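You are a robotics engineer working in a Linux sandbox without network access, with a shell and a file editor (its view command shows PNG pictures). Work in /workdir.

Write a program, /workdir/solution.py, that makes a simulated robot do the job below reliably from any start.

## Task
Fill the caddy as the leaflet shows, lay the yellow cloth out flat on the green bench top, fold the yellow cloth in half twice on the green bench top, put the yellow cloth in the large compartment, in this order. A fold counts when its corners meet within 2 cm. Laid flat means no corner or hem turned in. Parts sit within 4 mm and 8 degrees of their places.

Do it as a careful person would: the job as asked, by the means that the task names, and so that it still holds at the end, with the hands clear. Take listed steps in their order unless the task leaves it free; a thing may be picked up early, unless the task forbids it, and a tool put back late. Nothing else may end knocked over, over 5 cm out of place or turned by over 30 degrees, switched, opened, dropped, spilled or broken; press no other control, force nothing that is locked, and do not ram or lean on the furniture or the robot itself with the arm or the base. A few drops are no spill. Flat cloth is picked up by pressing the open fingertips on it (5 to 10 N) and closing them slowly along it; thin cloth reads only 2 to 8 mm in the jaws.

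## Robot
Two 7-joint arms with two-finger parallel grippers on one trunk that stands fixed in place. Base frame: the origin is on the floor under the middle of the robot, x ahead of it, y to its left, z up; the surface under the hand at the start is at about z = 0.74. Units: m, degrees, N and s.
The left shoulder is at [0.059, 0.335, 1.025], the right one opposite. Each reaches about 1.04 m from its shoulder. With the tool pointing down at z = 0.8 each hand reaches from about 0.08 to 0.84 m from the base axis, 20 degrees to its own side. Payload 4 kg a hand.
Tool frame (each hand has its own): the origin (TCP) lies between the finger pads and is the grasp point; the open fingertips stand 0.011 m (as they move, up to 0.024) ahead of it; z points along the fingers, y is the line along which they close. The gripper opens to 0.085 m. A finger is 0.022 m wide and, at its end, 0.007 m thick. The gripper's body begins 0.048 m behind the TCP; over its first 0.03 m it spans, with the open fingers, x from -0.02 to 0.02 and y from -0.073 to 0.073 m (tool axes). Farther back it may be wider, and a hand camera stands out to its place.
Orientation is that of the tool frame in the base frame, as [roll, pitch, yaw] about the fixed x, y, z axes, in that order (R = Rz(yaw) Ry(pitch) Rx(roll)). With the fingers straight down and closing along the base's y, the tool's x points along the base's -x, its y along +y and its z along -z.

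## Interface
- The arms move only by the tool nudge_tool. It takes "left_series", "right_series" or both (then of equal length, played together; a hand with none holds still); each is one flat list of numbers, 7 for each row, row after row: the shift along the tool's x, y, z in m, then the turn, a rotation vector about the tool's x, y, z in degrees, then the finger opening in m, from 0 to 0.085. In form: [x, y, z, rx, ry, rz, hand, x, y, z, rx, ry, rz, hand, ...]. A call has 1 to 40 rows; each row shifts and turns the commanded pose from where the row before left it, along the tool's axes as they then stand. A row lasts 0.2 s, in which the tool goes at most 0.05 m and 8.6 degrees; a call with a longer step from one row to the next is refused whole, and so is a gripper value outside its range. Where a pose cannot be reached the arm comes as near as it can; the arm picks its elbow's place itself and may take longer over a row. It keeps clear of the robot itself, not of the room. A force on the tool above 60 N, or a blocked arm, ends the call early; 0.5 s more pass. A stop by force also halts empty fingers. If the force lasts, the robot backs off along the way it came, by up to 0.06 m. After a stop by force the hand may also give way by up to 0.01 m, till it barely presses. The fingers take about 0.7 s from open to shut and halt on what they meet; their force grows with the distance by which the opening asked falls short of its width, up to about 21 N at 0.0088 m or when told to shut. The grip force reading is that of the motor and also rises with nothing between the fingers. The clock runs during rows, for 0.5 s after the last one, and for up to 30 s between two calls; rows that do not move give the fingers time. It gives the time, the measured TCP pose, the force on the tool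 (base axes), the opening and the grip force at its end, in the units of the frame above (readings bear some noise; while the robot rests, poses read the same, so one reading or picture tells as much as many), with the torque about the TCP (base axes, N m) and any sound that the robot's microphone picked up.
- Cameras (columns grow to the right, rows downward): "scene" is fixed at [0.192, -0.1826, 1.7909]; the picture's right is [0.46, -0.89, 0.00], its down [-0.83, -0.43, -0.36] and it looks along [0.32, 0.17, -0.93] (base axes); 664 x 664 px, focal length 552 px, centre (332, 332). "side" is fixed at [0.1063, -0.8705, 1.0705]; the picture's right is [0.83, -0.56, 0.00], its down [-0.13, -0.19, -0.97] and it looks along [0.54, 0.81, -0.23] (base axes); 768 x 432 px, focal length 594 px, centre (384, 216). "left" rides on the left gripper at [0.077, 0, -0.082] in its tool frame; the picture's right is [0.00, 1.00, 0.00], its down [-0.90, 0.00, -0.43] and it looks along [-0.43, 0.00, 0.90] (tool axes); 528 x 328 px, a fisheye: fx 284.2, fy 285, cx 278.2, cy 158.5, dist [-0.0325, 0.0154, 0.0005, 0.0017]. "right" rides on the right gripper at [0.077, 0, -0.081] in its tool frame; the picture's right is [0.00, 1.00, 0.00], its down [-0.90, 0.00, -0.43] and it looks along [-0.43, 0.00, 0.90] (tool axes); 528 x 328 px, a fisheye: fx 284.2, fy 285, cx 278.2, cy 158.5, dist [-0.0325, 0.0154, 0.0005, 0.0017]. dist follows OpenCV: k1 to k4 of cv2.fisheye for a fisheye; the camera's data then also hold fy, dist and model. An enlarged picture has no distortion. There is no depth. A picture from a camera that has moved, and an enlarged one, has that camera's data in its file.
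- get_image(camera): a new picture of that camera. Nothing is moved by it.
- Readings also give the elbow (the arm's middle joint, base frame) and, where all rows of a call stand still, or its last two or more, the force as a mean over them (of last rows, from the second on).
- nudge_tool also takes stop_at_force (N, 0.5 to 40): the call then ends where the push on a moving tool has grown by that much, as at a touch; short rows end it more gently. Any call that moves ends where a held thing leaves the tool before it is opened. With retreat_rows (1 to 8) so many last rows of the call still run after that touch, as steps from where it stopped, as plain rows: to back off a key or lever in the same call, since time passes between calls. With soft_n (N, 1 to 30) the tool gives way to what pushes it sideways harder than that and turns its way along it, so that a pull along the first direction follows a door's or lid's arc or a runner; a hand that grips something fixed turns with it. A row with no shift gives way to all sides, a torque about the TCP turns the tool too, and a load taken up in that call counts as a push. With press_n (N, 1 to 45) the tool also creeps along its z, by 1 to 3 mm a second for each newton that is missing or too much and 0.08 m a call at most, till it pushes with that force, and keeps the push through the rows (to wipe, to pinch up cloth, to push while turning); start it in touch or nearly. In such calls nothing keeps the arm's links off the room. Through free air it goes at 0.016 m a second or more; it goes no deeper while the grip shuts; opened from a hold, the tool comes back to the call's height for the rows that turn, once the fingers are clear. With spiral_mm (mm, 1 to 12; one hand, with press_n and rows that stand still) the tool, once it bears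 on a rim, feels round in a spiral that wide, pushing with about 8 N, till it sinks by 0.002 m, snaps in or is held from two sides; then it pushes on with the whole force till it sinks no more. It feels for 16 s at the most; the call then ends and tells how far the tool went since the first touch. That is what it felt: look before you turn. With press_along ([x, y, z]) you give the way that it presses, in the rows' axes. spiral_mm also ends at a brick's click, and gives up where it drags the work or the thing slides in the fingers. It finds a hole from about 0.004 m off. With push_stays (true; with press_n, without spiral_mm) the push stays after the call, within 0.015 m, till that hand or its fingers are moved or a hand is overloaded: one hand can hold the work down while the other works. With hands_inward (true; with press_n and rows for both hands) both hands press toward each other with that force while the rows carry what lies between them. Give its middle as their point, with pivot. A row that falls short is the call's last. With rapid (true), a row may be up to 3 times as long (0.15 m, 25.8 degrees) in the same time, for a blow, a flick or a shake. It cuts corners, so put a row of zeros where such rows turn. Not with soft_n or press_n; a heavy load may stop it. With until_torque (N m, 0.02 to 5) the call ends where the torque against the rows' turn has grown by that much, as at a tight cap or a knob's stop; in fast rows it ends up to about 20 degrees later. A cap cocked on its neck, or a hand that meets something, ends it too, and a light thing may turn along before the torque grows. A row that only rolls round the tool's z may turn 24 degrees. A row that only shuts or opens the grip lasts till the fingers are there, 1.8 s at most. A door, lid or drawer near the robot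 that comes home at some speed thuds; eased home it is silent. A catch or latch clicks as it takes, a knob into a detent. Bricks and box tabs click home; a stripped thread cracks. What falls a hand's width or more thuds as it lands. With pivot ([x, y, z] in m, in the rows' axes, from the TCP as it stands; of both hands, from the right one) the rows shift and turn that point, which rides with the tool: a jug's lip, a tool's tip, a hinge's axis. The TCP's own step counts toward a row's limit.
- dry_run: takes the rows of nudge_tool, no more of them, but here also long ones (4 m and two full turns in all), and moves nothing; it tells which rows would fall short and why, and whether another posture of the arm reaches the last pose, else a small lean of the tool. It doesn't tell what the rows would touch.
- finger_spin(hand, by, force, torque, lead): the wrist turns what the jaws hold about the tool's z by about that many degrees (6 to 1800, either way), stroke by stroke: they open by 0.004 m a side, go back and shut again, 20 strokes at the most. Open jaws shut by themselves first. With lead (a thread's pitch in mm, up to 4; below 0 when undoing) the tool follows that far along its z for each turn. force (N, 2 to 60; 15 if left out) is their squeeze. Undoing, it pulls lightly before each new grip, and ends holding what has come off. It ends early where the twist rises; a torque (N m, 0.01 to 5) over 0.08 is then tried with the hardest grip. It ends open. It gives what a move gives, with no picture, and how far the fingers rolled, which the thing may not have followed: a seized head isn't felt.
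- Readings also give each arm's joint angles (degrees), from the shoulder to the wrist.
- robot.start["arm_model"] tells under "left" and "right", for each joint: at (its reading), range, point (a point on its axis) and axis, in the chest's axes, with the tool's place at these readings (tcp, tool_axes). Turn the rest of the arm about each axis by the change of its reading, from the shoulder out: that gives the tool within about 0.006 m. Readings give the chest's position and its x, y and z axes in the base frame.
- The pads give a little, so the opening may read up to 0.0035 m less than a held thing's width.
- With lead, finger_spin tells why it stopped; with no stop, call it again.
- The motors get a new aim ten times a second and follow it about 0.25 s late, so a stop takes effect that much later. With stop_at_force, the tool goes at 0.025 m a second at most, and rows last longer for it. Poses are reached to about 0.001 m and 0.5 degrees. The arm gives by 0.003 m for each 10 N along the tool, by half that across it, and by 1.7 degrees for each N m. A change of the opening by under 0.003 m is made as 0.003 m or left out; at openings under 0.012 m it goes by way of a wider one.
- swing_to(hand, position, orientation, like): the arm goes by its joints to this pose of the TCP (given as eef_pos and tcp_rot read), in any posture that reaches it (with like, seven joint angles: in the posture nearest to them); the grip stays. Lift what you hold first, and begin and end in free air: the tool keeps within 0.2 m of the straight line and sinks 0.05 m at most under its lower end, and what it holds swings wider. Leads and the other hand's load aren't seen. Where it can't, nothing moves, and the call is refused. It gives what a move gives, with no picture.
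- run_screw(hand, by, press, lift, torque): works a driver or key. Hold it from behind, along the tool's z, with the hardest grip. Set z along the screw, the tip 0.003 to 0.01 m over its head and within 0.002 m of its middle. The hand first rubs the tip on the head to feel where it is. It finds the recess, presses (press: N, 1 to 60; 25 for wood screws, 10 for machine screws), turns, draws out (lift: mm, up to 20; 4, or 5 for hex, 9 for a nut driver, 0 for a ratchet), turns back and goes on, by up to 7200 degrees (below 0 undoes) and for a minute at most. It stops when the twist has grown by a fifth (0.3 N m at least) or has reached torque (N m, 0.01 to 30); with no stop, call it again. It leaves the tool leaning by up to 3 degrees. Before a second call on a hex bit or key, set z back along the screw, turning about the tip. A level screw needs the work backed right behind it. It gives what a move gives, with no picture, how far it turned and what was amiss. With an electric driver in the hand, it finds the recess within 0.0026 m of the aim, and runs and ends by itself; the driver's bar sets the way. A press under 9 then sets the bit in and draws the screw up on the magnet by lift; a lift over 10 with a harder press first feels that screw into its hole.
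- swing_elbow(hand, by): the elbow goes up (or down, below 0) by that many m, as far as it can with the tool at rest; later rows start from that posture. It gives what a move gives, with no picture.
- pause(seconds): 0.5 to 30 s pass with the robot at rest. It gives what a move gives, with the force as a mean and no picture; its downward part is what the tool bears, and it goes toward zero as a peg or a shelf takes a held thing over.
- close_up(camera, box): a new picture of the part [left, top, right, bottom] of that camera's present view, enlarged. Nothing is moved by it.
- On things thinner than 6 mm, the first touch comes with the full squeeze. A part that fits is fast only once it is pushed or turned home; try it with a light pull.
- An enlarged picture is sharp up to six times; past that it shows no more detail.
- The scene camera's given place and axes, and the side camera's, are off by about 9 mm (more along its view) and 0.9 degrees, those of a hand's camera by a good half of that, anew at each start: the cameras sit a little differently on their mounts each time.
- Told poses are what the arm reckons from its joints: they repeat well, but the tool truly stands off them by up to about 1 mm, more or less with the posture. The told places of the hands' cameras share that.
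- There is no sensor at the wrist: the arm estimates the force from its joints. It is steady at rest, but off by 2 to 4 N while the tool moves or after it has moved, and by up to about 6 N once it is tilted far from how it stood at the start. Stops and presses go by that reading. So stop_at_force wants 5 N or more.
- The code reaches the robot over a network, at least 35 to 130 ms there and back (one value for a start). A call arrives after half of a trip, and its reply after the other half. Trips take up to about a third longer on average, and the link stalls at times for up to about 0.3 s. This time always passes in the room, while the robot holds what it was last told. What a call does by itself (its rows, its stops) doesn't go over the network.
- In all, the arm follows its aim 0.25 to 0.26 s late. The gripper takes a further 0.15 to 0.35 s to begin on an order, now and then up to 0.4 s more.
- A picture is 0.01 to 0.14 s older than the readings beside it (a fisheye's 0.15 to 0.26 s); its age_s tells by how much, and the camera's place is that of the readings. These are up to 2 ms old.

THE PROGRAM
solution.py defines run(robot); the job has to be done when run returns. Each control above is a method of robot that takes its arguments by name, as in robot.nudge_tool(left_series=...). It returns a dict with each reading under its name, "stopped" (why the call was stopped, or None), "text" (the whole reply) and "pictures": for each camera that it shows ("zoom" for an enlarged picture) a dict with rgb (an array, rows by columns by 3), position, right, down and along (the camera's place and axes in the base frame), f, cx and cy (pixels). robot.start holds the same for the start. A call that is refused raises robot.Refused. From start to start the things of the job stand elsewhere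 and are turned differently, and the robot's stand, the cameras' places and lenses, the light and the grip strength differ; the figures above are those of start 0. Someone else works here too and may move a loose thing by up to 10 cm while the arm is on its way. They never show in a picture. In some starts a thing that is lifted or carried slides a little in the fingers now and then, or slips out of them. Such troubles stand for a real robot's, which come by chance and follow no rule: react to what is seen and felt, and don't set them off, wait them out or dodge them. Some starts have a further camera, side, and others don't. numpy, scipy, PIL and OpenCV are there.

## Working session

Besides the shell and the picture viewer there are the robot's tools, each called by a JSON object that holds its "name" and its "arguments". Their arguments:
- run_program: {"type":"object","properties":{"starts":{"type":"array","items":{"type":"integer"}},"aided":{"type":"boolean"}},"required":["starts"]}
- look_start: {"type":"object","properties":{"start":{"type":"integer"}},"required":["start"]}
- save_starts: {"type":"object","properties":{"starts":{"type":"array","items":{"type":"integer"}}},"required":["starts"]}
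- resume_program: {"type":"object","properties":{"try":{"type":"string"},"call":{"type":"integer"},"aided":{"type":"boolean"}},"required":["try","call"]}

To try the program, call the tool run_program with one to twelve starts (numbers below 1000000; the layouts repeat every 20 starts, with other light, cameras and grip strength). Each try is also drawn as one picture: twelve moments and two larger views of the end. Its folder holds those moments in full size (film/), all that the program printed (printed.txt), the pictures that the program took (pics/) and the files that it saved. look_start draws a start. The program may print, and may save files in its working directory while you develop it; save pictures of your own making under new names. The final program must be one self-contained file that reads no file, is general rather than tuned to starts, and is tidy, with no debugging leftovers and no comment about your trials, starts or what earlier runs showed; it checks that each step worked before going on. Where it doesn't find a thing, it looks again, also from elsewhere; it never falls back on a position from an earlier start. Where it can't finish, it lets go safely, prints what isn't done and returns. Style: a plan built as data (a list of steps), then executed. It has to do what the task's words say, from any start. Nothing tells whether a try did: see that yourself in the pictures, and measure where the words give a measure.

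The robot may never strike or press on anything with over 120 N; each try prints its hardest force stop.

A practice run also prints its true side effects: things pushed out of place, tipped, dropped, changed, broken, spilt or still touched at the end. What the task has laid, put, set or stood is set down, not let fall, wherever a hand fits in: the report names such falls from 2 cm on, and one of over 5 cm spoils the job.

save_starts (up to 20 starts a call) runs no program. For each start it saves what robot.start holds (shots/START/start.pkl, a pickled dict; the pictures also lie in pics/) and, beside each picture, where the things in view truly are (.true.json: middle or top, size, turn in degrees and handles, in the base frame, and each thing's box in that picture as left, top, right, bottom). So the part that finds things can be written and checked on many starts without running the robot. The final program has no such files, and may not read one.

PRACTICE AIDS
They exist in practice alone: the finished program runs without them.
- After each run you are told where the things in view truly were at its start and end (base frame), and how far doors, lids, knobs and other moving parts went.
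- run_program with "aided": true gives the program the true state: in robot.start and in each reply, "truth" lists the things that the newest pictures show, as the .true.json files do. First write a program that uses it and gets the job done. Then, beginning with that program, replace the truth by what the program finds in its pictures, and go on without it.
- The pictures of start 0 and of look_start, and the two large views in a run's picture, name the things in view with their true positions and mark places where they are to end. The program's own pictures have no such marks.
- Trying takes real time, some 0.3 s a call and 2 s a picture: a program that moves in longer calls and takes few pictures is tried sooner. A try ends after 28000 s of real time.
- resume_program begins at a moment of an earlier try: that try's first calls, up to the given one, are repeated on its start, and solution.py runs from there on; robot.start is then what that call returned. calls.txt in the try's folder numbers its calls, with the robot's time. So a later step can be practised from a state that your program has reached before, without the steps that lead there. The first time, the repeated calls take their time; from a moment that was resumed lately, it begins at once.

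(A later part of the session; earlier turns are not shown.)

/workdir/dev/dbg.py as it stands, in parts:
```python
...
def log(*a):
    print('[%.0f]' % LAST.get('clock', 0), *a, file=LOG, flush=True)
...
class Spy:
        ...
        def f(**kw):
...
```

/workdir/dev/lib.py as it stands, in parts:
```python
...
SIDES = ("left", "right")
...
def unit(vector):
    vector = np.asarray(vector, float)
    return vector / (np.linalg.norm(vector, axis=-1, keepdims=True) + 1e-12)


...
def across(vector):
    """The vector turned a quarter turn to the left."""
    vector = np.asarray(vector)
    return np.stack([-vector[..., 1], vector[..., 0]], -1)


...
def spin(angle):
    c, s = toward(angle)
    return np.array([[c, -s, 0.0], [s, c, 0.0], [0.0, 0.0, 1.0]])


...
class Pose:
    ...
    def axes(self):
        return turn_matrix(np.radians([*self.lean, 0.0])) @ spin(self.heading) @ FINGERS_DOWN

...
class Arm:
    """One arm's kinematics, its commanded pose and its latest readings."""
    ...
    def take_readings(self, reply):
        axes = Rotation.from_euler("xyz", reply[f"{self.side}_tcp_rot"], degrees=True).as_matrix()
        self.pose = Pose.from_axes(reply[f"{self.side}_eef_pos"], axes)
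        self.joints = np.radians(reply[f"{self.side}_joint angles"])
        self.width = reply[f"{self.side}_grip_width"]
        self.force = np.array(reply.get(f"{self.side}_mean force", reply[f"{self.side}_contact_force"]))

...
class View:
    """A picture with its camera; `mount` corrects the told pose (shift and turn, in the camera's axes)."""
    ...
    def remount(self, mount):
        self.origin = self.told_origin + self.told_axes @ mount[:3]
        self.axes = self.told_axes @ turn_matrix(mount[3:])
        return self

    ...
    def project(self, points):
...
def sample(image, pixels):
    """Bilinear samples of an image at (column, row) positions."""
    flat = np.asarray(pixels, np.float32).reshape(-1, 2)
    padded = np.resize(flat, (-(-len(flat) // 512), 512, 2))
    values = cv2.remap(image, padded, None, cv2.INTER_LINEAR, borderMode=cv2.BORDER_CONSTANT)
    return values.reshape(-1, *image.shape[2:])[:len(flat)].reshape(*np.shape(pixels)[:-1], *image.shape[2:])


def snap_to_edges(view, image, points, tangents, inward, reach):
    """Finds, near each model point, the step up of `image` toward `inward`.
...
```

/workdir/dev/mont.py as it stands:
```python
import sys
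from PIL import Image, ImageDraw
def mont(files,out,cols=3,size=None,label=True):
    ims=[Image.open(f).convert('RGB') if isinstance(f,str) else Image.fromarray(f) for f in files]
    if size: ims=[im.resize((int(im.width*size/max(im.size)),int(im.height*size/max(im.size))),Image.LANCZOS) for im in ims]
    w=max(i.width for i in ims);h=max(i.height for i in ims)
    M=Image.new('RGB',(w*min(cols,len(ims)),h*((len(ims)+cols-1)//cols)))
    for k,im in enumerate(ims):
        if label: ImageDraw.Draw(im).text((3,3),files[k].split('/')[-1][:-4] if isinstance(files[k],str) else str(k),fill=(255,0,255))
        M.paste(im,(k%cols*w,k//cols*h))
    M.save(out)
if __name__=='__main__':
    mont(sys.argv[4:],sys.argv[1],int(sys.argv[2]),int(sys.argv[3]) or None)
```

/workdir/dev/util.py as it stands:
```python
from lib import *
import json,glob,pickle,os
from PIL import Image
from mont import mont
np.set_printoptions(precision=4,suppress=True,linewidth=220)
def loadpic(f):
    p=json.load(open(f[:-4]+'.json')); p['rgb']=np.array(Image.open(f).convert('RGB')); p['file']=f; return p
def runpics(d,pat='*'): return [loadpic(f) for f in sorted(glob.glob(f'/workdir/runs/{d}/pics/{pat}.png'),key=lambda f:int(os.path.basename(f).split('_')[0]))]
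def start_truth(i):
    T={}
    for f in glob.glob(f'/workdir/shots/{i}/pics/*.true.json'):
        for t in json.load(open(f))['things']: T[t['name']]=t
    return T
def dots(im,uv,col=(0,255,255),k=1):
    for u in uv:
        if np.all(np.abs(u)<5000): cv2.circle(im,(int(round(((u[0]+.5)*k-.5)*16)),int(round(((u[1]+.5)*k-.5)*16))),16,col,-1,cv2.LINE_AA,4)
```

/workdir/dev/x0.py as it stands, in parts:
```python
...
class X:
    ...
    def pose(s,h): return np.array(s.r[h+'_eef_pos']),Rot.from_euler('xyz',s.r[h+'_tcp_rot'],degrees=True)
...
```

View /workdir/my/a.png

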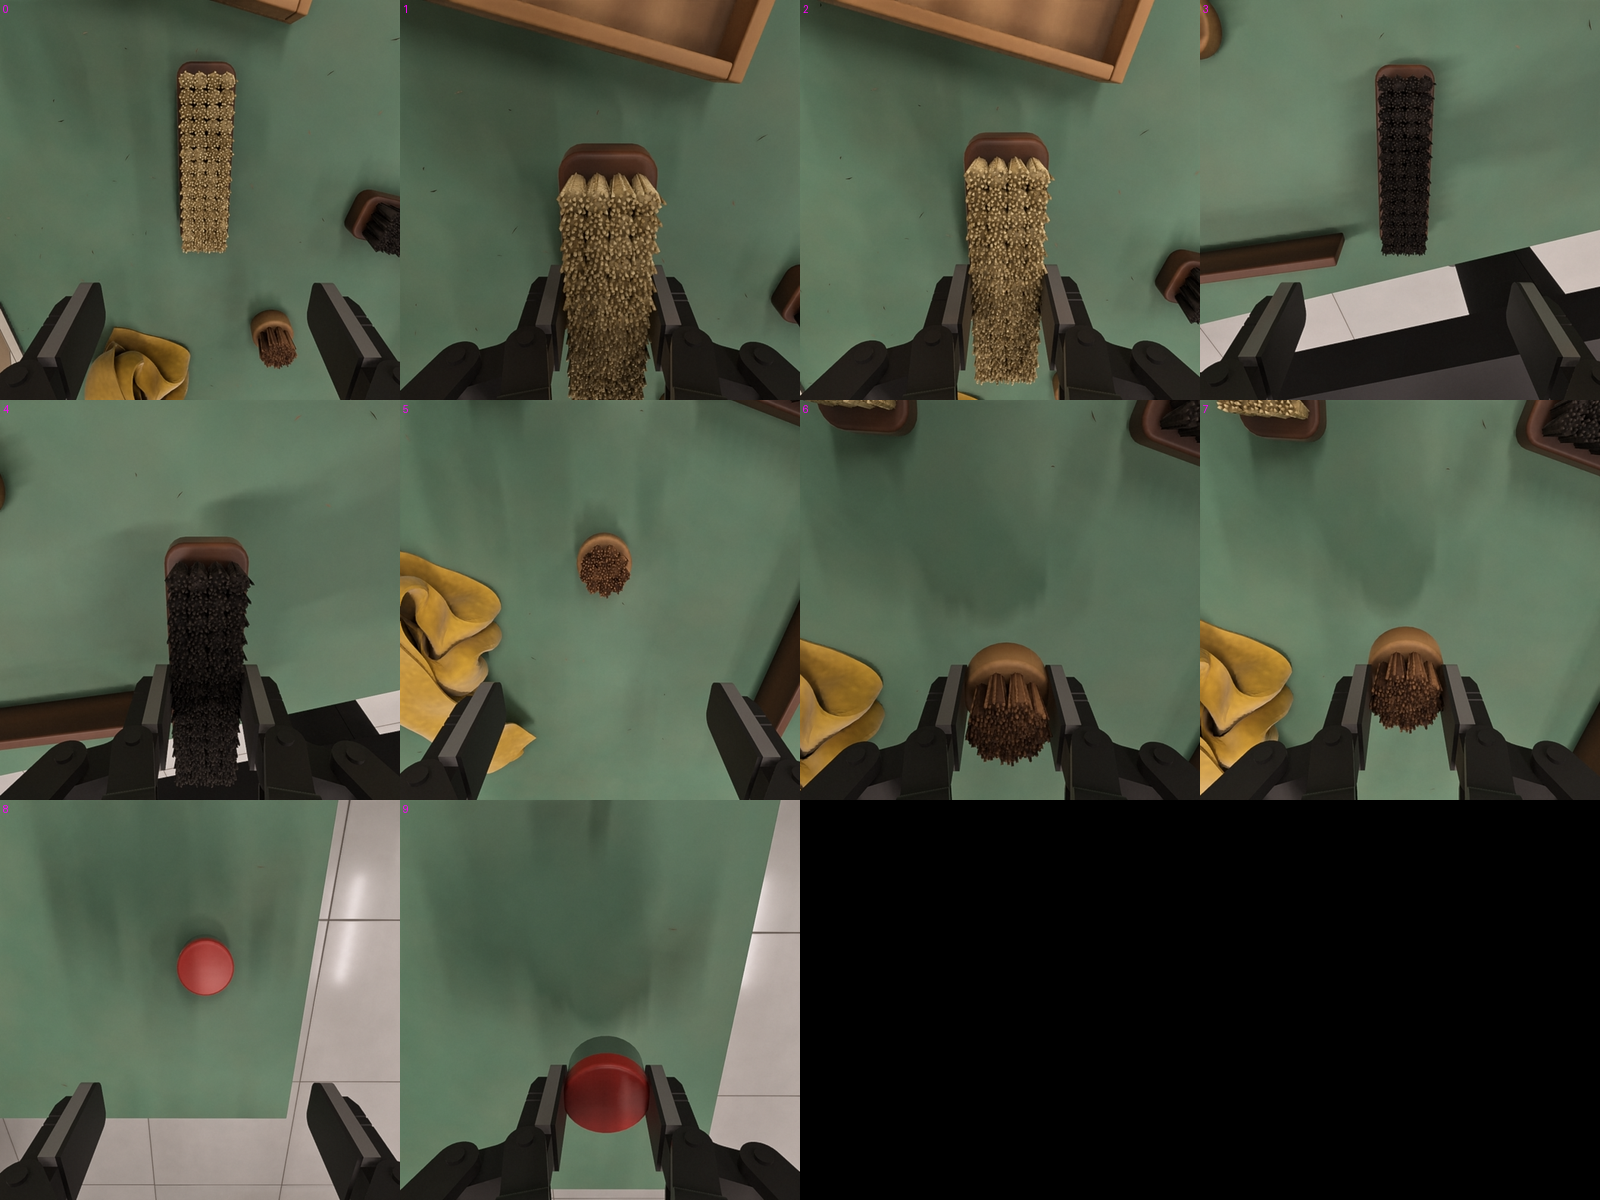

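```bash
cd /workdir/dev; cat > /tmp/fb.py <<'EOF'
import sys; sys.path.insert(0,'/workdir/dev')
from util import *
OFF=np.array([0.077,0,-0.081]); sa=0.4301; ca=np.sqrt(1-sa*sa)
CAM=np.array([[0,1,0],[-ca,0,-sa],[-sa,0,ca]])
def walls():
    P=[];T=[];N=[];K=[]
    def seg(a,b,inw,kind,n):
        a=np.array(a);b=np.array(b)
        for s in (np.arange(n)+.5)/n: P.append([*(a+s*(b-a)),.77]);T.append([*unit(b-a),0]);N.append([*inw,0]);K.append(kind)
    W,L,t=.11387,.17187,.00574
    for s in (1,-1):
        seg((s*W,-L+.01),(s*W,L-.01),(-s,0),0,40); seg((-W+.01,s*L),(W-.01,s*L),(0,-s),0,26)
        seg((s*(W-t),-L+.01),(s*(W-t),L-.01),(s,0),1,40); seg((-W+.01,s*(L-t)),(W-.01,s*(L-t)),(0,s),1,26)
    return map(np.array,(P,T,N,K))
P,T,N,K=walls()
def place(c,P): return P@spin(np.degrees(c[2])).T+[c[0],c[1],0]
out=[]
for i in (1,7,16):
    S=pickle.load(open(f'/workdir/runs/006_start{i}/shots.pkl','rb')); st=pickle.load(open(f'/workdir/shots/{i}/start.pkl','rb')); tc=start_truth(i)['wooden caddy']
    for side in SIDES:
        a=Arm(side,st); vs=[]
        for s in S:
            if s['cam']==side and s['tag']=='caddy':
                a.take_readings(s['read']); vs.append(View(dict(s['pic'],position=a.pose.pos+a.pose.axes@OFF)))
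        x=np.r_[np.zeros(6),tc['centre'][:2],np.radians(tc['yaw'])]
        for reach,kinds in [(25,[0]),(12,[0]),(6,[0,1]),(3,[0,1]),(2,[0,1])]:
            obs=[]; R=spin(np.degrees(x[8]))
            for v in vs:
                v.remount(x[:6]); f=v.rgb.astype(np.float32); img=f[...,0] if reach<10 else f[...,0]-f[...,1]
                uv,n,s=snap_to_edges(v,img,place(x[6:],P),T@R.T,N@R.T,reach); ok=np.isin(K,kinds)&(s>4)&(uv[:,1]<330)
                obs.append((v,P[ok],uv[ok],n[ok]))
            r=least_squares(lambda x:np.concatenate([np.sum((v.remount(x[:6]).project(place(x[6:],p))-uv)*n,-1) for v,p,uv,n in obs]),x,loss='cauchy',f_scale=max(.4,reach/6),x_scale=.01,max_nfev=15); x=r.x
        print(i,side,len(vs),x[:3]*1000,np.degrees(x[3:6]),x[6:8],np.degrees(x[8]).round(2),np.median(np.abs(r.fun)).round(2))
        fs=[dict(s['pic'],position=OFF,right=CAM[0],down=CAM[1],along=CAM[2]) for s in S if s['cam']==side and s['tag'] in('f0','f1')]
        out.append((x[:6],fs,[s['read'][side+'_grip_width'] for s in S if s['cam']==side and s['tag']=='f0'][0]))
pickle.dump(out,open('/tmp/fb.pkl','wb'))
ims=[]
for m,fs,w in out[:2]:
    for p in fs: ims.append((255*(p['rgb']/255.)**0.6).astype(np.uint8))
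mont(ims,'/workdir/my/a.png',4,450); print([o[2] for o in out],fs[0]['f'])
EOF
python3 /tmp/fb.py
```

```text
1 left 3 [-2.486  -3.531  -7.9974] [ 0.1592  0.0125 -0.0803] [ 0.5442 -0.2259] -16.9 0.08
1 right 15 [0.8006 0.652  4.7317] [-0.4444  0.0903 -0.1335] [ 0.5458 -0.2245] -16.68 0.19
7 left 3 [ -1.3069   4.866  -13.1782] [-0.1495  0.4325 -0.8841] [ 0.633 -0.155] 8.75 0.11
7 right 10 [ -2.5207   1.2188 -12.144 ] [ 0.1967 -0.4923  0.1307] [ 0.6332 -0.1537] 8.71 0.16
16 left 3 [-1.2052  7.0989  2.1909] [ 0.3211 -0.3234 -0.0674] [ 0.5629 -0.2459] 14.45 0.09
16 right 11 [-3.7067  5.3733  5.3696] [ 0.4545 -0.3323  0.059 ] [ 0.5641 -0.2473] 14.44 0.17
[0.0851, 0.0851, 0.0852, 0.0852, 0.0853, 0.0853] 593.9
```

View /workdir/my/a.png

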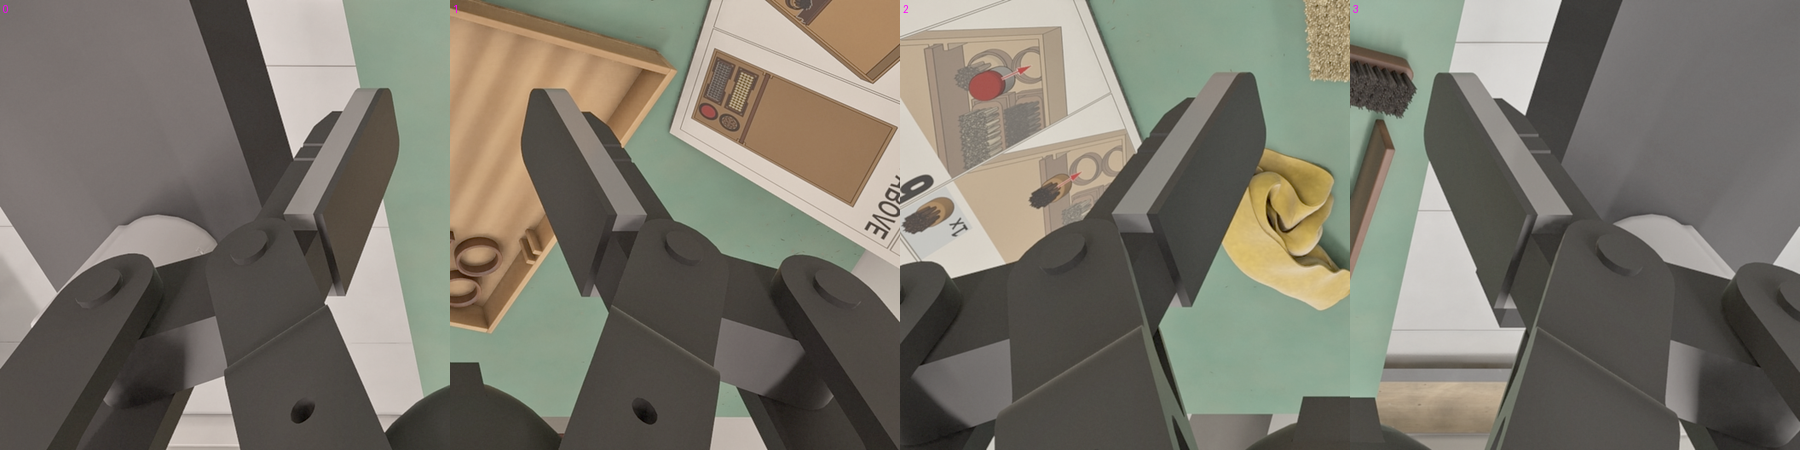

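```bash
cd /workdir/dev; cat > /tmp/fc.py <<'EOF'
import sys; sys.path.insert(0,'/workdir/dev')
from util import *
D=pickle.load(open('/tmp/fb.pkl','rb'))
# each edge: two end points (x,y,z) for the +y finger, bright side
E0=np.array([[[11,44.2,-24],[11,44.2,6]],[[11,49,-24],[11,49,-4]],[[11,45.2,-26.5],[11,48.2,-26.5]],[[-11,42.5,-24],[-11,42.5,5]],[[-6,42.5,11],[6,42.5,11]]])/1000
BR=np.array([[0,1,0],[0,-1,0],[0,0,1],[0,-1,0],[0,-1,0]],float); NS=[16,10,6,16,8]
def model(E,s):
    P=np.concatenate([np.linspace(e[0],e[1],n) for e,n in zip(E,NS)]); T=np.repeat(unit(E[:,1]-E[:,0]),NS,0); N=np.repeat(BR,NS,0)
    f=[1,s,1]; return P*f,T*f,N*f
def lum(v): return np.sqrt(v.rgb.astype(np.float32).mean(-1))*16
def geom(p):
    E=E0.copy(); E[0,0,1]+=p[0];E[0,1,1]+=p[1];E[1,0,1]+=p[2];E[1,1,1]+=p[3];E[2,:,2]+=p[4];E[3,0,1]+=p[5];E[3,1,1]+=p[6];E[4,0,1]+=p[7];E[4,1,1]+=p[8]; return E
p=np.zeros(9)
for reach in (8,5,3,2):
    obs=[]
    for m,fs,w in D[1::2]:
        for pic,s in zip(fs,(-1,1)):
            v=View(pic,m); P,T,N=model(geom(p),s); uv,n,st=snap_to_edges(v,lum(v),P,T,N,reach); obs.append((v,s,uv,n,st>2))
    r=least_squares(lambda p:np.concatenate([np.sum((v.project(model(geom(p),s)[0])-uv)*n,-1)[ok] for v,s,uv,n,ok in obs]),p,loss='soft_l1',x_scale=.001); p=r.x
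    print(reach,p*1000,np.median(np.abs(r.fun)))
E=geom(p); print((E*1000).round(2).tolist())
def calib(fs,E):
    vs=[View(q) for q in fs]; ims=[lum(v) for v in vs]; Ms=[model(E,s) for s in (-1,1)]
    grid=np.stack(np.meshgrid(*[np.arange(-a,a+1e-4,b) for a,b in ((.012,.0008),(.012,.0008),(.022,.002))]),-1).reshape(-1,3)
    score=0
    for v,im,(P,T,N) in zip(vs,ims,Ms):
        bl=cv2.GaussianBlur(im,(0,0),2.5); u0=v.project(P); n=across(unit(v.project(P+1e-3*T)-u0)); n*=np.sign(np.sum(n*(v.project(P+1e-3*N)-u0),-1))[:,None]
        uv=v.project(P-(grid@v.axes.T)[:,None]); score=score+np.clip(sample(bl,uv+4*n)-sample(bl,uv-4*n),-25,25).sum(1)
    m=np.r_[grid[np.argmax(score)],0,0,0]
    for reach in (10,6,3,2):
        obs=[]
        for v,im,(P,T,N) in zip(vs,ims,Ms):
            uv,n,st=snap_to_edges(v.remount(m),im,P,T,N,reach); ok=st>2; obs.append((v,P[ok],uv[ok],n[ok]))
        r=least_squares(lambda m:np.concatenate([np.sum((v.remount(m).project(P)-uv)*n,-1) for v,P,uv,n in obs]+[m*[100,100,60,60,60,60]*0.3]),m,loss='cauchy',f_scale=max(.3,reach/6),x_scale=.01); m=r.x
    return m,np.median(np.abs(r.fun)),len(r.fun)
for m,fs,w in D:
    m2,e,n=calib(fs,E); v1,v2=View(fs[0],m),View(fs[0],m2)
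    Q=np.array([[0,0,0.01],[.07,0,0.02],[.05,.05,.12],[0,0,.25]])
    err=[(v2.origin+(q-v1.origin)@v1.axes@v2.axes.T-q)*1000 for q in Q]
    print((m2-m)[:3]*1000,np.degrees(m2-m)[3:].round(2),round(e,2),n,np.round(err,1).tolist())
EOF
time python3 /tmp/fc.py
```

```text
8 [ 0.1494  0.133   0.4363  0.4427  0.7169  0.2115  0.2949  0.0028 -0.0114] 1.2573500032248504
5 [ 0.1493  0.1339  0.4394  0.442   0.8785  0.2429  0.3002  0.0028 -0.0116] 1.1246034755574015
3 [ 0.1491  0.1341  0.4394  0.4417  0.9355  0.2081  0.3246  0.0028 -0.0116] 1.1120926920855436
2 [ 0.2014  0.1137  0.5355  0.4378  0.9443  0.3041  0.2907  0.0028 -0.0116] 1.1401983082427936
[[[11.0, 44.4, -24.0], [11.0, 44.31, 6.0]], [[11.0, 49.54, -24.0], [11.0, 49.44, -4.0]], [[11.0, 45.2, -25.56], [11.0, 48.2, -25.56]], [[-11.0, 42.8, -24.0], [-11.0, 42.79, 5.0]], [[-6.0, 42.5, 11.0], [6.0, 42.49, 11.0]]]
[-0.3225 -1.3855  0.4375] [-0.47  0.09 -0.03] 0.09 118 [[0.3, -0.1, 0.3], [0.2, -0.2, 0.9], [-0.6, -0.0, 0.6], [-1.7, 0.2, 0.3]]
[ 0.4696 -0.2745  0.273 ] [-0.28 -0.14  0.08] 0.08 114 [[-0.3, 0.2, -0.0], [-0.3, 0.3, 0.3], [-1.0, 0.1, 0.3], [-1.5, -0.2, -0.0]]
[ 0.4015 -0.4937  0.7869] [-0.27 -0.06  0.1 ] 0.07 116 [[-0.4, 0.2, 0.6], [-0.4, 0.4, 0.9], [-1.0, 0.3, 0.8], [-1.5, 0.2, 0.6]]
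[-0.2967 -0.5079  0.1544] [-0.29  0.03  0.02] 0.08 116 [[-0.1, -0.2, -0.1], [-0.2, -0.2, 0.3], [-0.7, -0.2, 0.2], [-1.3, -0.1, -0.1]]
[-0.579  -1.5309  2.6913] [-0.31  0.14 -0.06] 0.1 117 [[-0.3, -0.3, 2.7], [-0.3, -0.4, 3.1], [-0.7, -0.2, 2.9], [-1.5, 0.2, 2.7]]
[-0.3542 -1.1551  0.6504] [-0.41  0.07 -0.05] 0.1 112 [[0.1, -0.2, 0.6], [0.1, -0.3, 1.1], [-0.6, -0.2, 0.9], [-1.6, -0.1, 0.6]]
real	0m2.294s
user	0m2.248s
sys	0m0.303s
```

```bash
cd /workdir/dev
cat > /tmp/col.py <<'EOF'
import sys; sys.path.insert(0,'/workdir/dev')
from util import *
import collections
E=np.array([[[11.0, 44.4, -24.0], [11.0, 44.31, 6.0]], [[11.0, 49.54, -24.0], [11.0, 49.44, -4.0]], [[11.0, 45.2, -25.56], [11.0, 48.2, -25.56]], [[-11.0, 42.8, -24.0], [-11.0, 42.79, 5.0]], [[-6.0, 42.5, 11.0], [6.0, 42.49, 11.0]]])
E2=E.copy(); E2[...,0]+=0.006*E[...,2]+0.03; E2[...,2]-=0.006*E[...,0]+0.25; print(E2.round(2).tolist())
R=collections.defaultdict(list); B=[]
for i in range(20):
    for cam in ('scene','left','right'):
        p=loadpic(f'/workdir/shots/{i}/pics/000_{cam}.png'); f=cv2.GaussianBlur(p['rgb'].astype(np.float32),(0,0),0.8)+4
        g=(f[...,1]>1.1*f[...,0])&(f[...,1]>1.05*f[...,2]); b=np.median(f[g],0); B.append([b[0]/b[1],b[2]/b[1],b[1]])
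        L=np.log(f/b); F=np.stack([L[...,0]-L[...,1],L[...,2]-L[...,1],L[...,1]],-1)
        gi=ndimage.binary_erosion(g,iterations=3); R['bench'].append(np.percentile(F[gi],[1,50,99],axis=0))
        for t in json.load(open(p['file'][:-4]+'.true.json'))['things']:
            if 'box' not in t: continue
            l,tp,r,bt=t['box']; x=F[max(tp,0):bt,max(l,0):r]; m=ndimage.binary_erosion(x[...,0]>0.17,iterations=1)
            if cam!='scene' and bt>200: continue
            if m.sum()>30: R[t['name']].append(np.percentile(x[m],[15,50,85],axis=0))
print(np.percentile(B,[0,50,100],axis=0))
for k,v in R.items():
    v=np.array(v); print(k,len(v)); 
    for j,n in enumerate('rbl'): print('   ',n,'p15/50/85 med',np.median(v[:,:,j],0).round(2),' median range',np.percentile(v[:,1,j],[5,95]).round(2))
EOF
python3 /tmp/col.py
```

```text
[[[10.89, 44.4, -24.32], [11.07, 44.31, 5.68]], [[10.89, 49.54, -24.32], [11.01, 49.44, -4.32]], [[10.88, 45.2, -25.88], [10.88, 48.2, -25.88]], [[-11.11, 42.8, -24.18], [-10.94, 42.79, 4.82]], [[-5.9, 42.5, 10.79], [6.1, 42.49, 10.71]]]
[[  0.7214   0.7394  87.832 ]
 [  0.7997   0.7966 123.6326]
 [  0.8618   0.8748 163.2646]]
bench 60
    r p15/50/85 med [-0.05  0.    0.06]  median range [-0.    0.01]
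    b p15/50/85 med [-0.03  0.    0.03]  median range [-0.  0.]
    l p15/50/85 med [-0.34  0.    0.15]  median range [0.   0.01]
wooden caddy 26
    r p15/50/85 med [0.43 0.51 0.55]  median range [0.44 0.54]
    b p15/50/85 med [-0.22 -0.19 -0.1 ]  median range [-0.2  -0.11]
    l p15/50/85 med [-0.47  0.05  0.24]  median range [-0.12  0.12]
divider 55
    r p15/50/85 med [0.35 0.46 0.51]  median range [0.33 0.53]
    b p15/50/85 med [-0.11 -0.01  0.03]  median range [-0.23  0.05]
    l p15/50/85 med [-0.99 -0.56 -0.34]  median range [-1.02  0.01]
cream shoe brush 48
    r p15/50/85 med [0.38 0.41 0.47]  median range [0.36 0.43]
    b p15/50/85 med [-0.25 -0.2  -0.13]  median range [-0.22 -0.09]
    l p15/50/85 med [-1.07 -0.32 -0.12]  median range [-0.88 -0.17]
black shoe brush 51
    r p15/50/85 med [0.34 0.39 0.5 ]  median range [0.35 0.44]
    b p15/50/85 med [-0.02  0.06  0.11]  median range [0.02 0.09]
    l p15/50/85 med [-1.85 -1.62 -1.22]  median range [-1.71 -1.46]
round dauber 51
    r p15/50/85 med [0.44 0.58 0.64]  median range [0.3  0.61]
    b p15/50/85 med [-0.27 -0.21 -0.15]  median range [-0.23  0.11]
    l p15/50/85 med [-1.13 -0.87 -0.48]  median range [-1.11 -0.46]
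red wax tin 47
    r p15/50/85 med [0.7  0.96 1.1 ]  median range [0.34 1.19]
    b p15/50/85 med [0.04 0.1  0.13]  median range [0.06 0.15]
    l p15/50/85 med [-0.66 -0.47 -0.26]  median range [-0.87 -0.01]
yellow cloth 26
    r p15/50/85 med [0.43 0.46 0.5 ]  median range [0.45 0.5 ]
    b p15/50/85 med [-0.77 -0.62 -0.35]  median range [-0.7  -0.47]
    l p15/50/85 med [-0.3   0.05  0.18]  median range [-0.09  0.11]
shoe care set leaflet 12
    r p15/50/85 med [0.27 0.28 0.4 ]  median range [0.26 0.3 ]
    b p15/50/85 med [-0.03  0.11  0.13]  median range [0.1  0.13]
    l p15/50/85 med [-0.29  0.23  0.45]  median range [0.17 0.29]
```

```bash
cd /workdir; ls; ls dev dev/src; wc -l dev/src/*
```

```text
dev
my
pics
runs
shots
solution.py
start0
dev:
build.sh
cam.py
dbg.py
e1.py
e2.py
e3.py
kin.py
lib.py
mont.py
src
util.py
x0.py

dev/src:
10_motion.py
20_camera.py
  308 dev/src/10_motion.py
   81 dev/src/20_camera.py
  389 total
```

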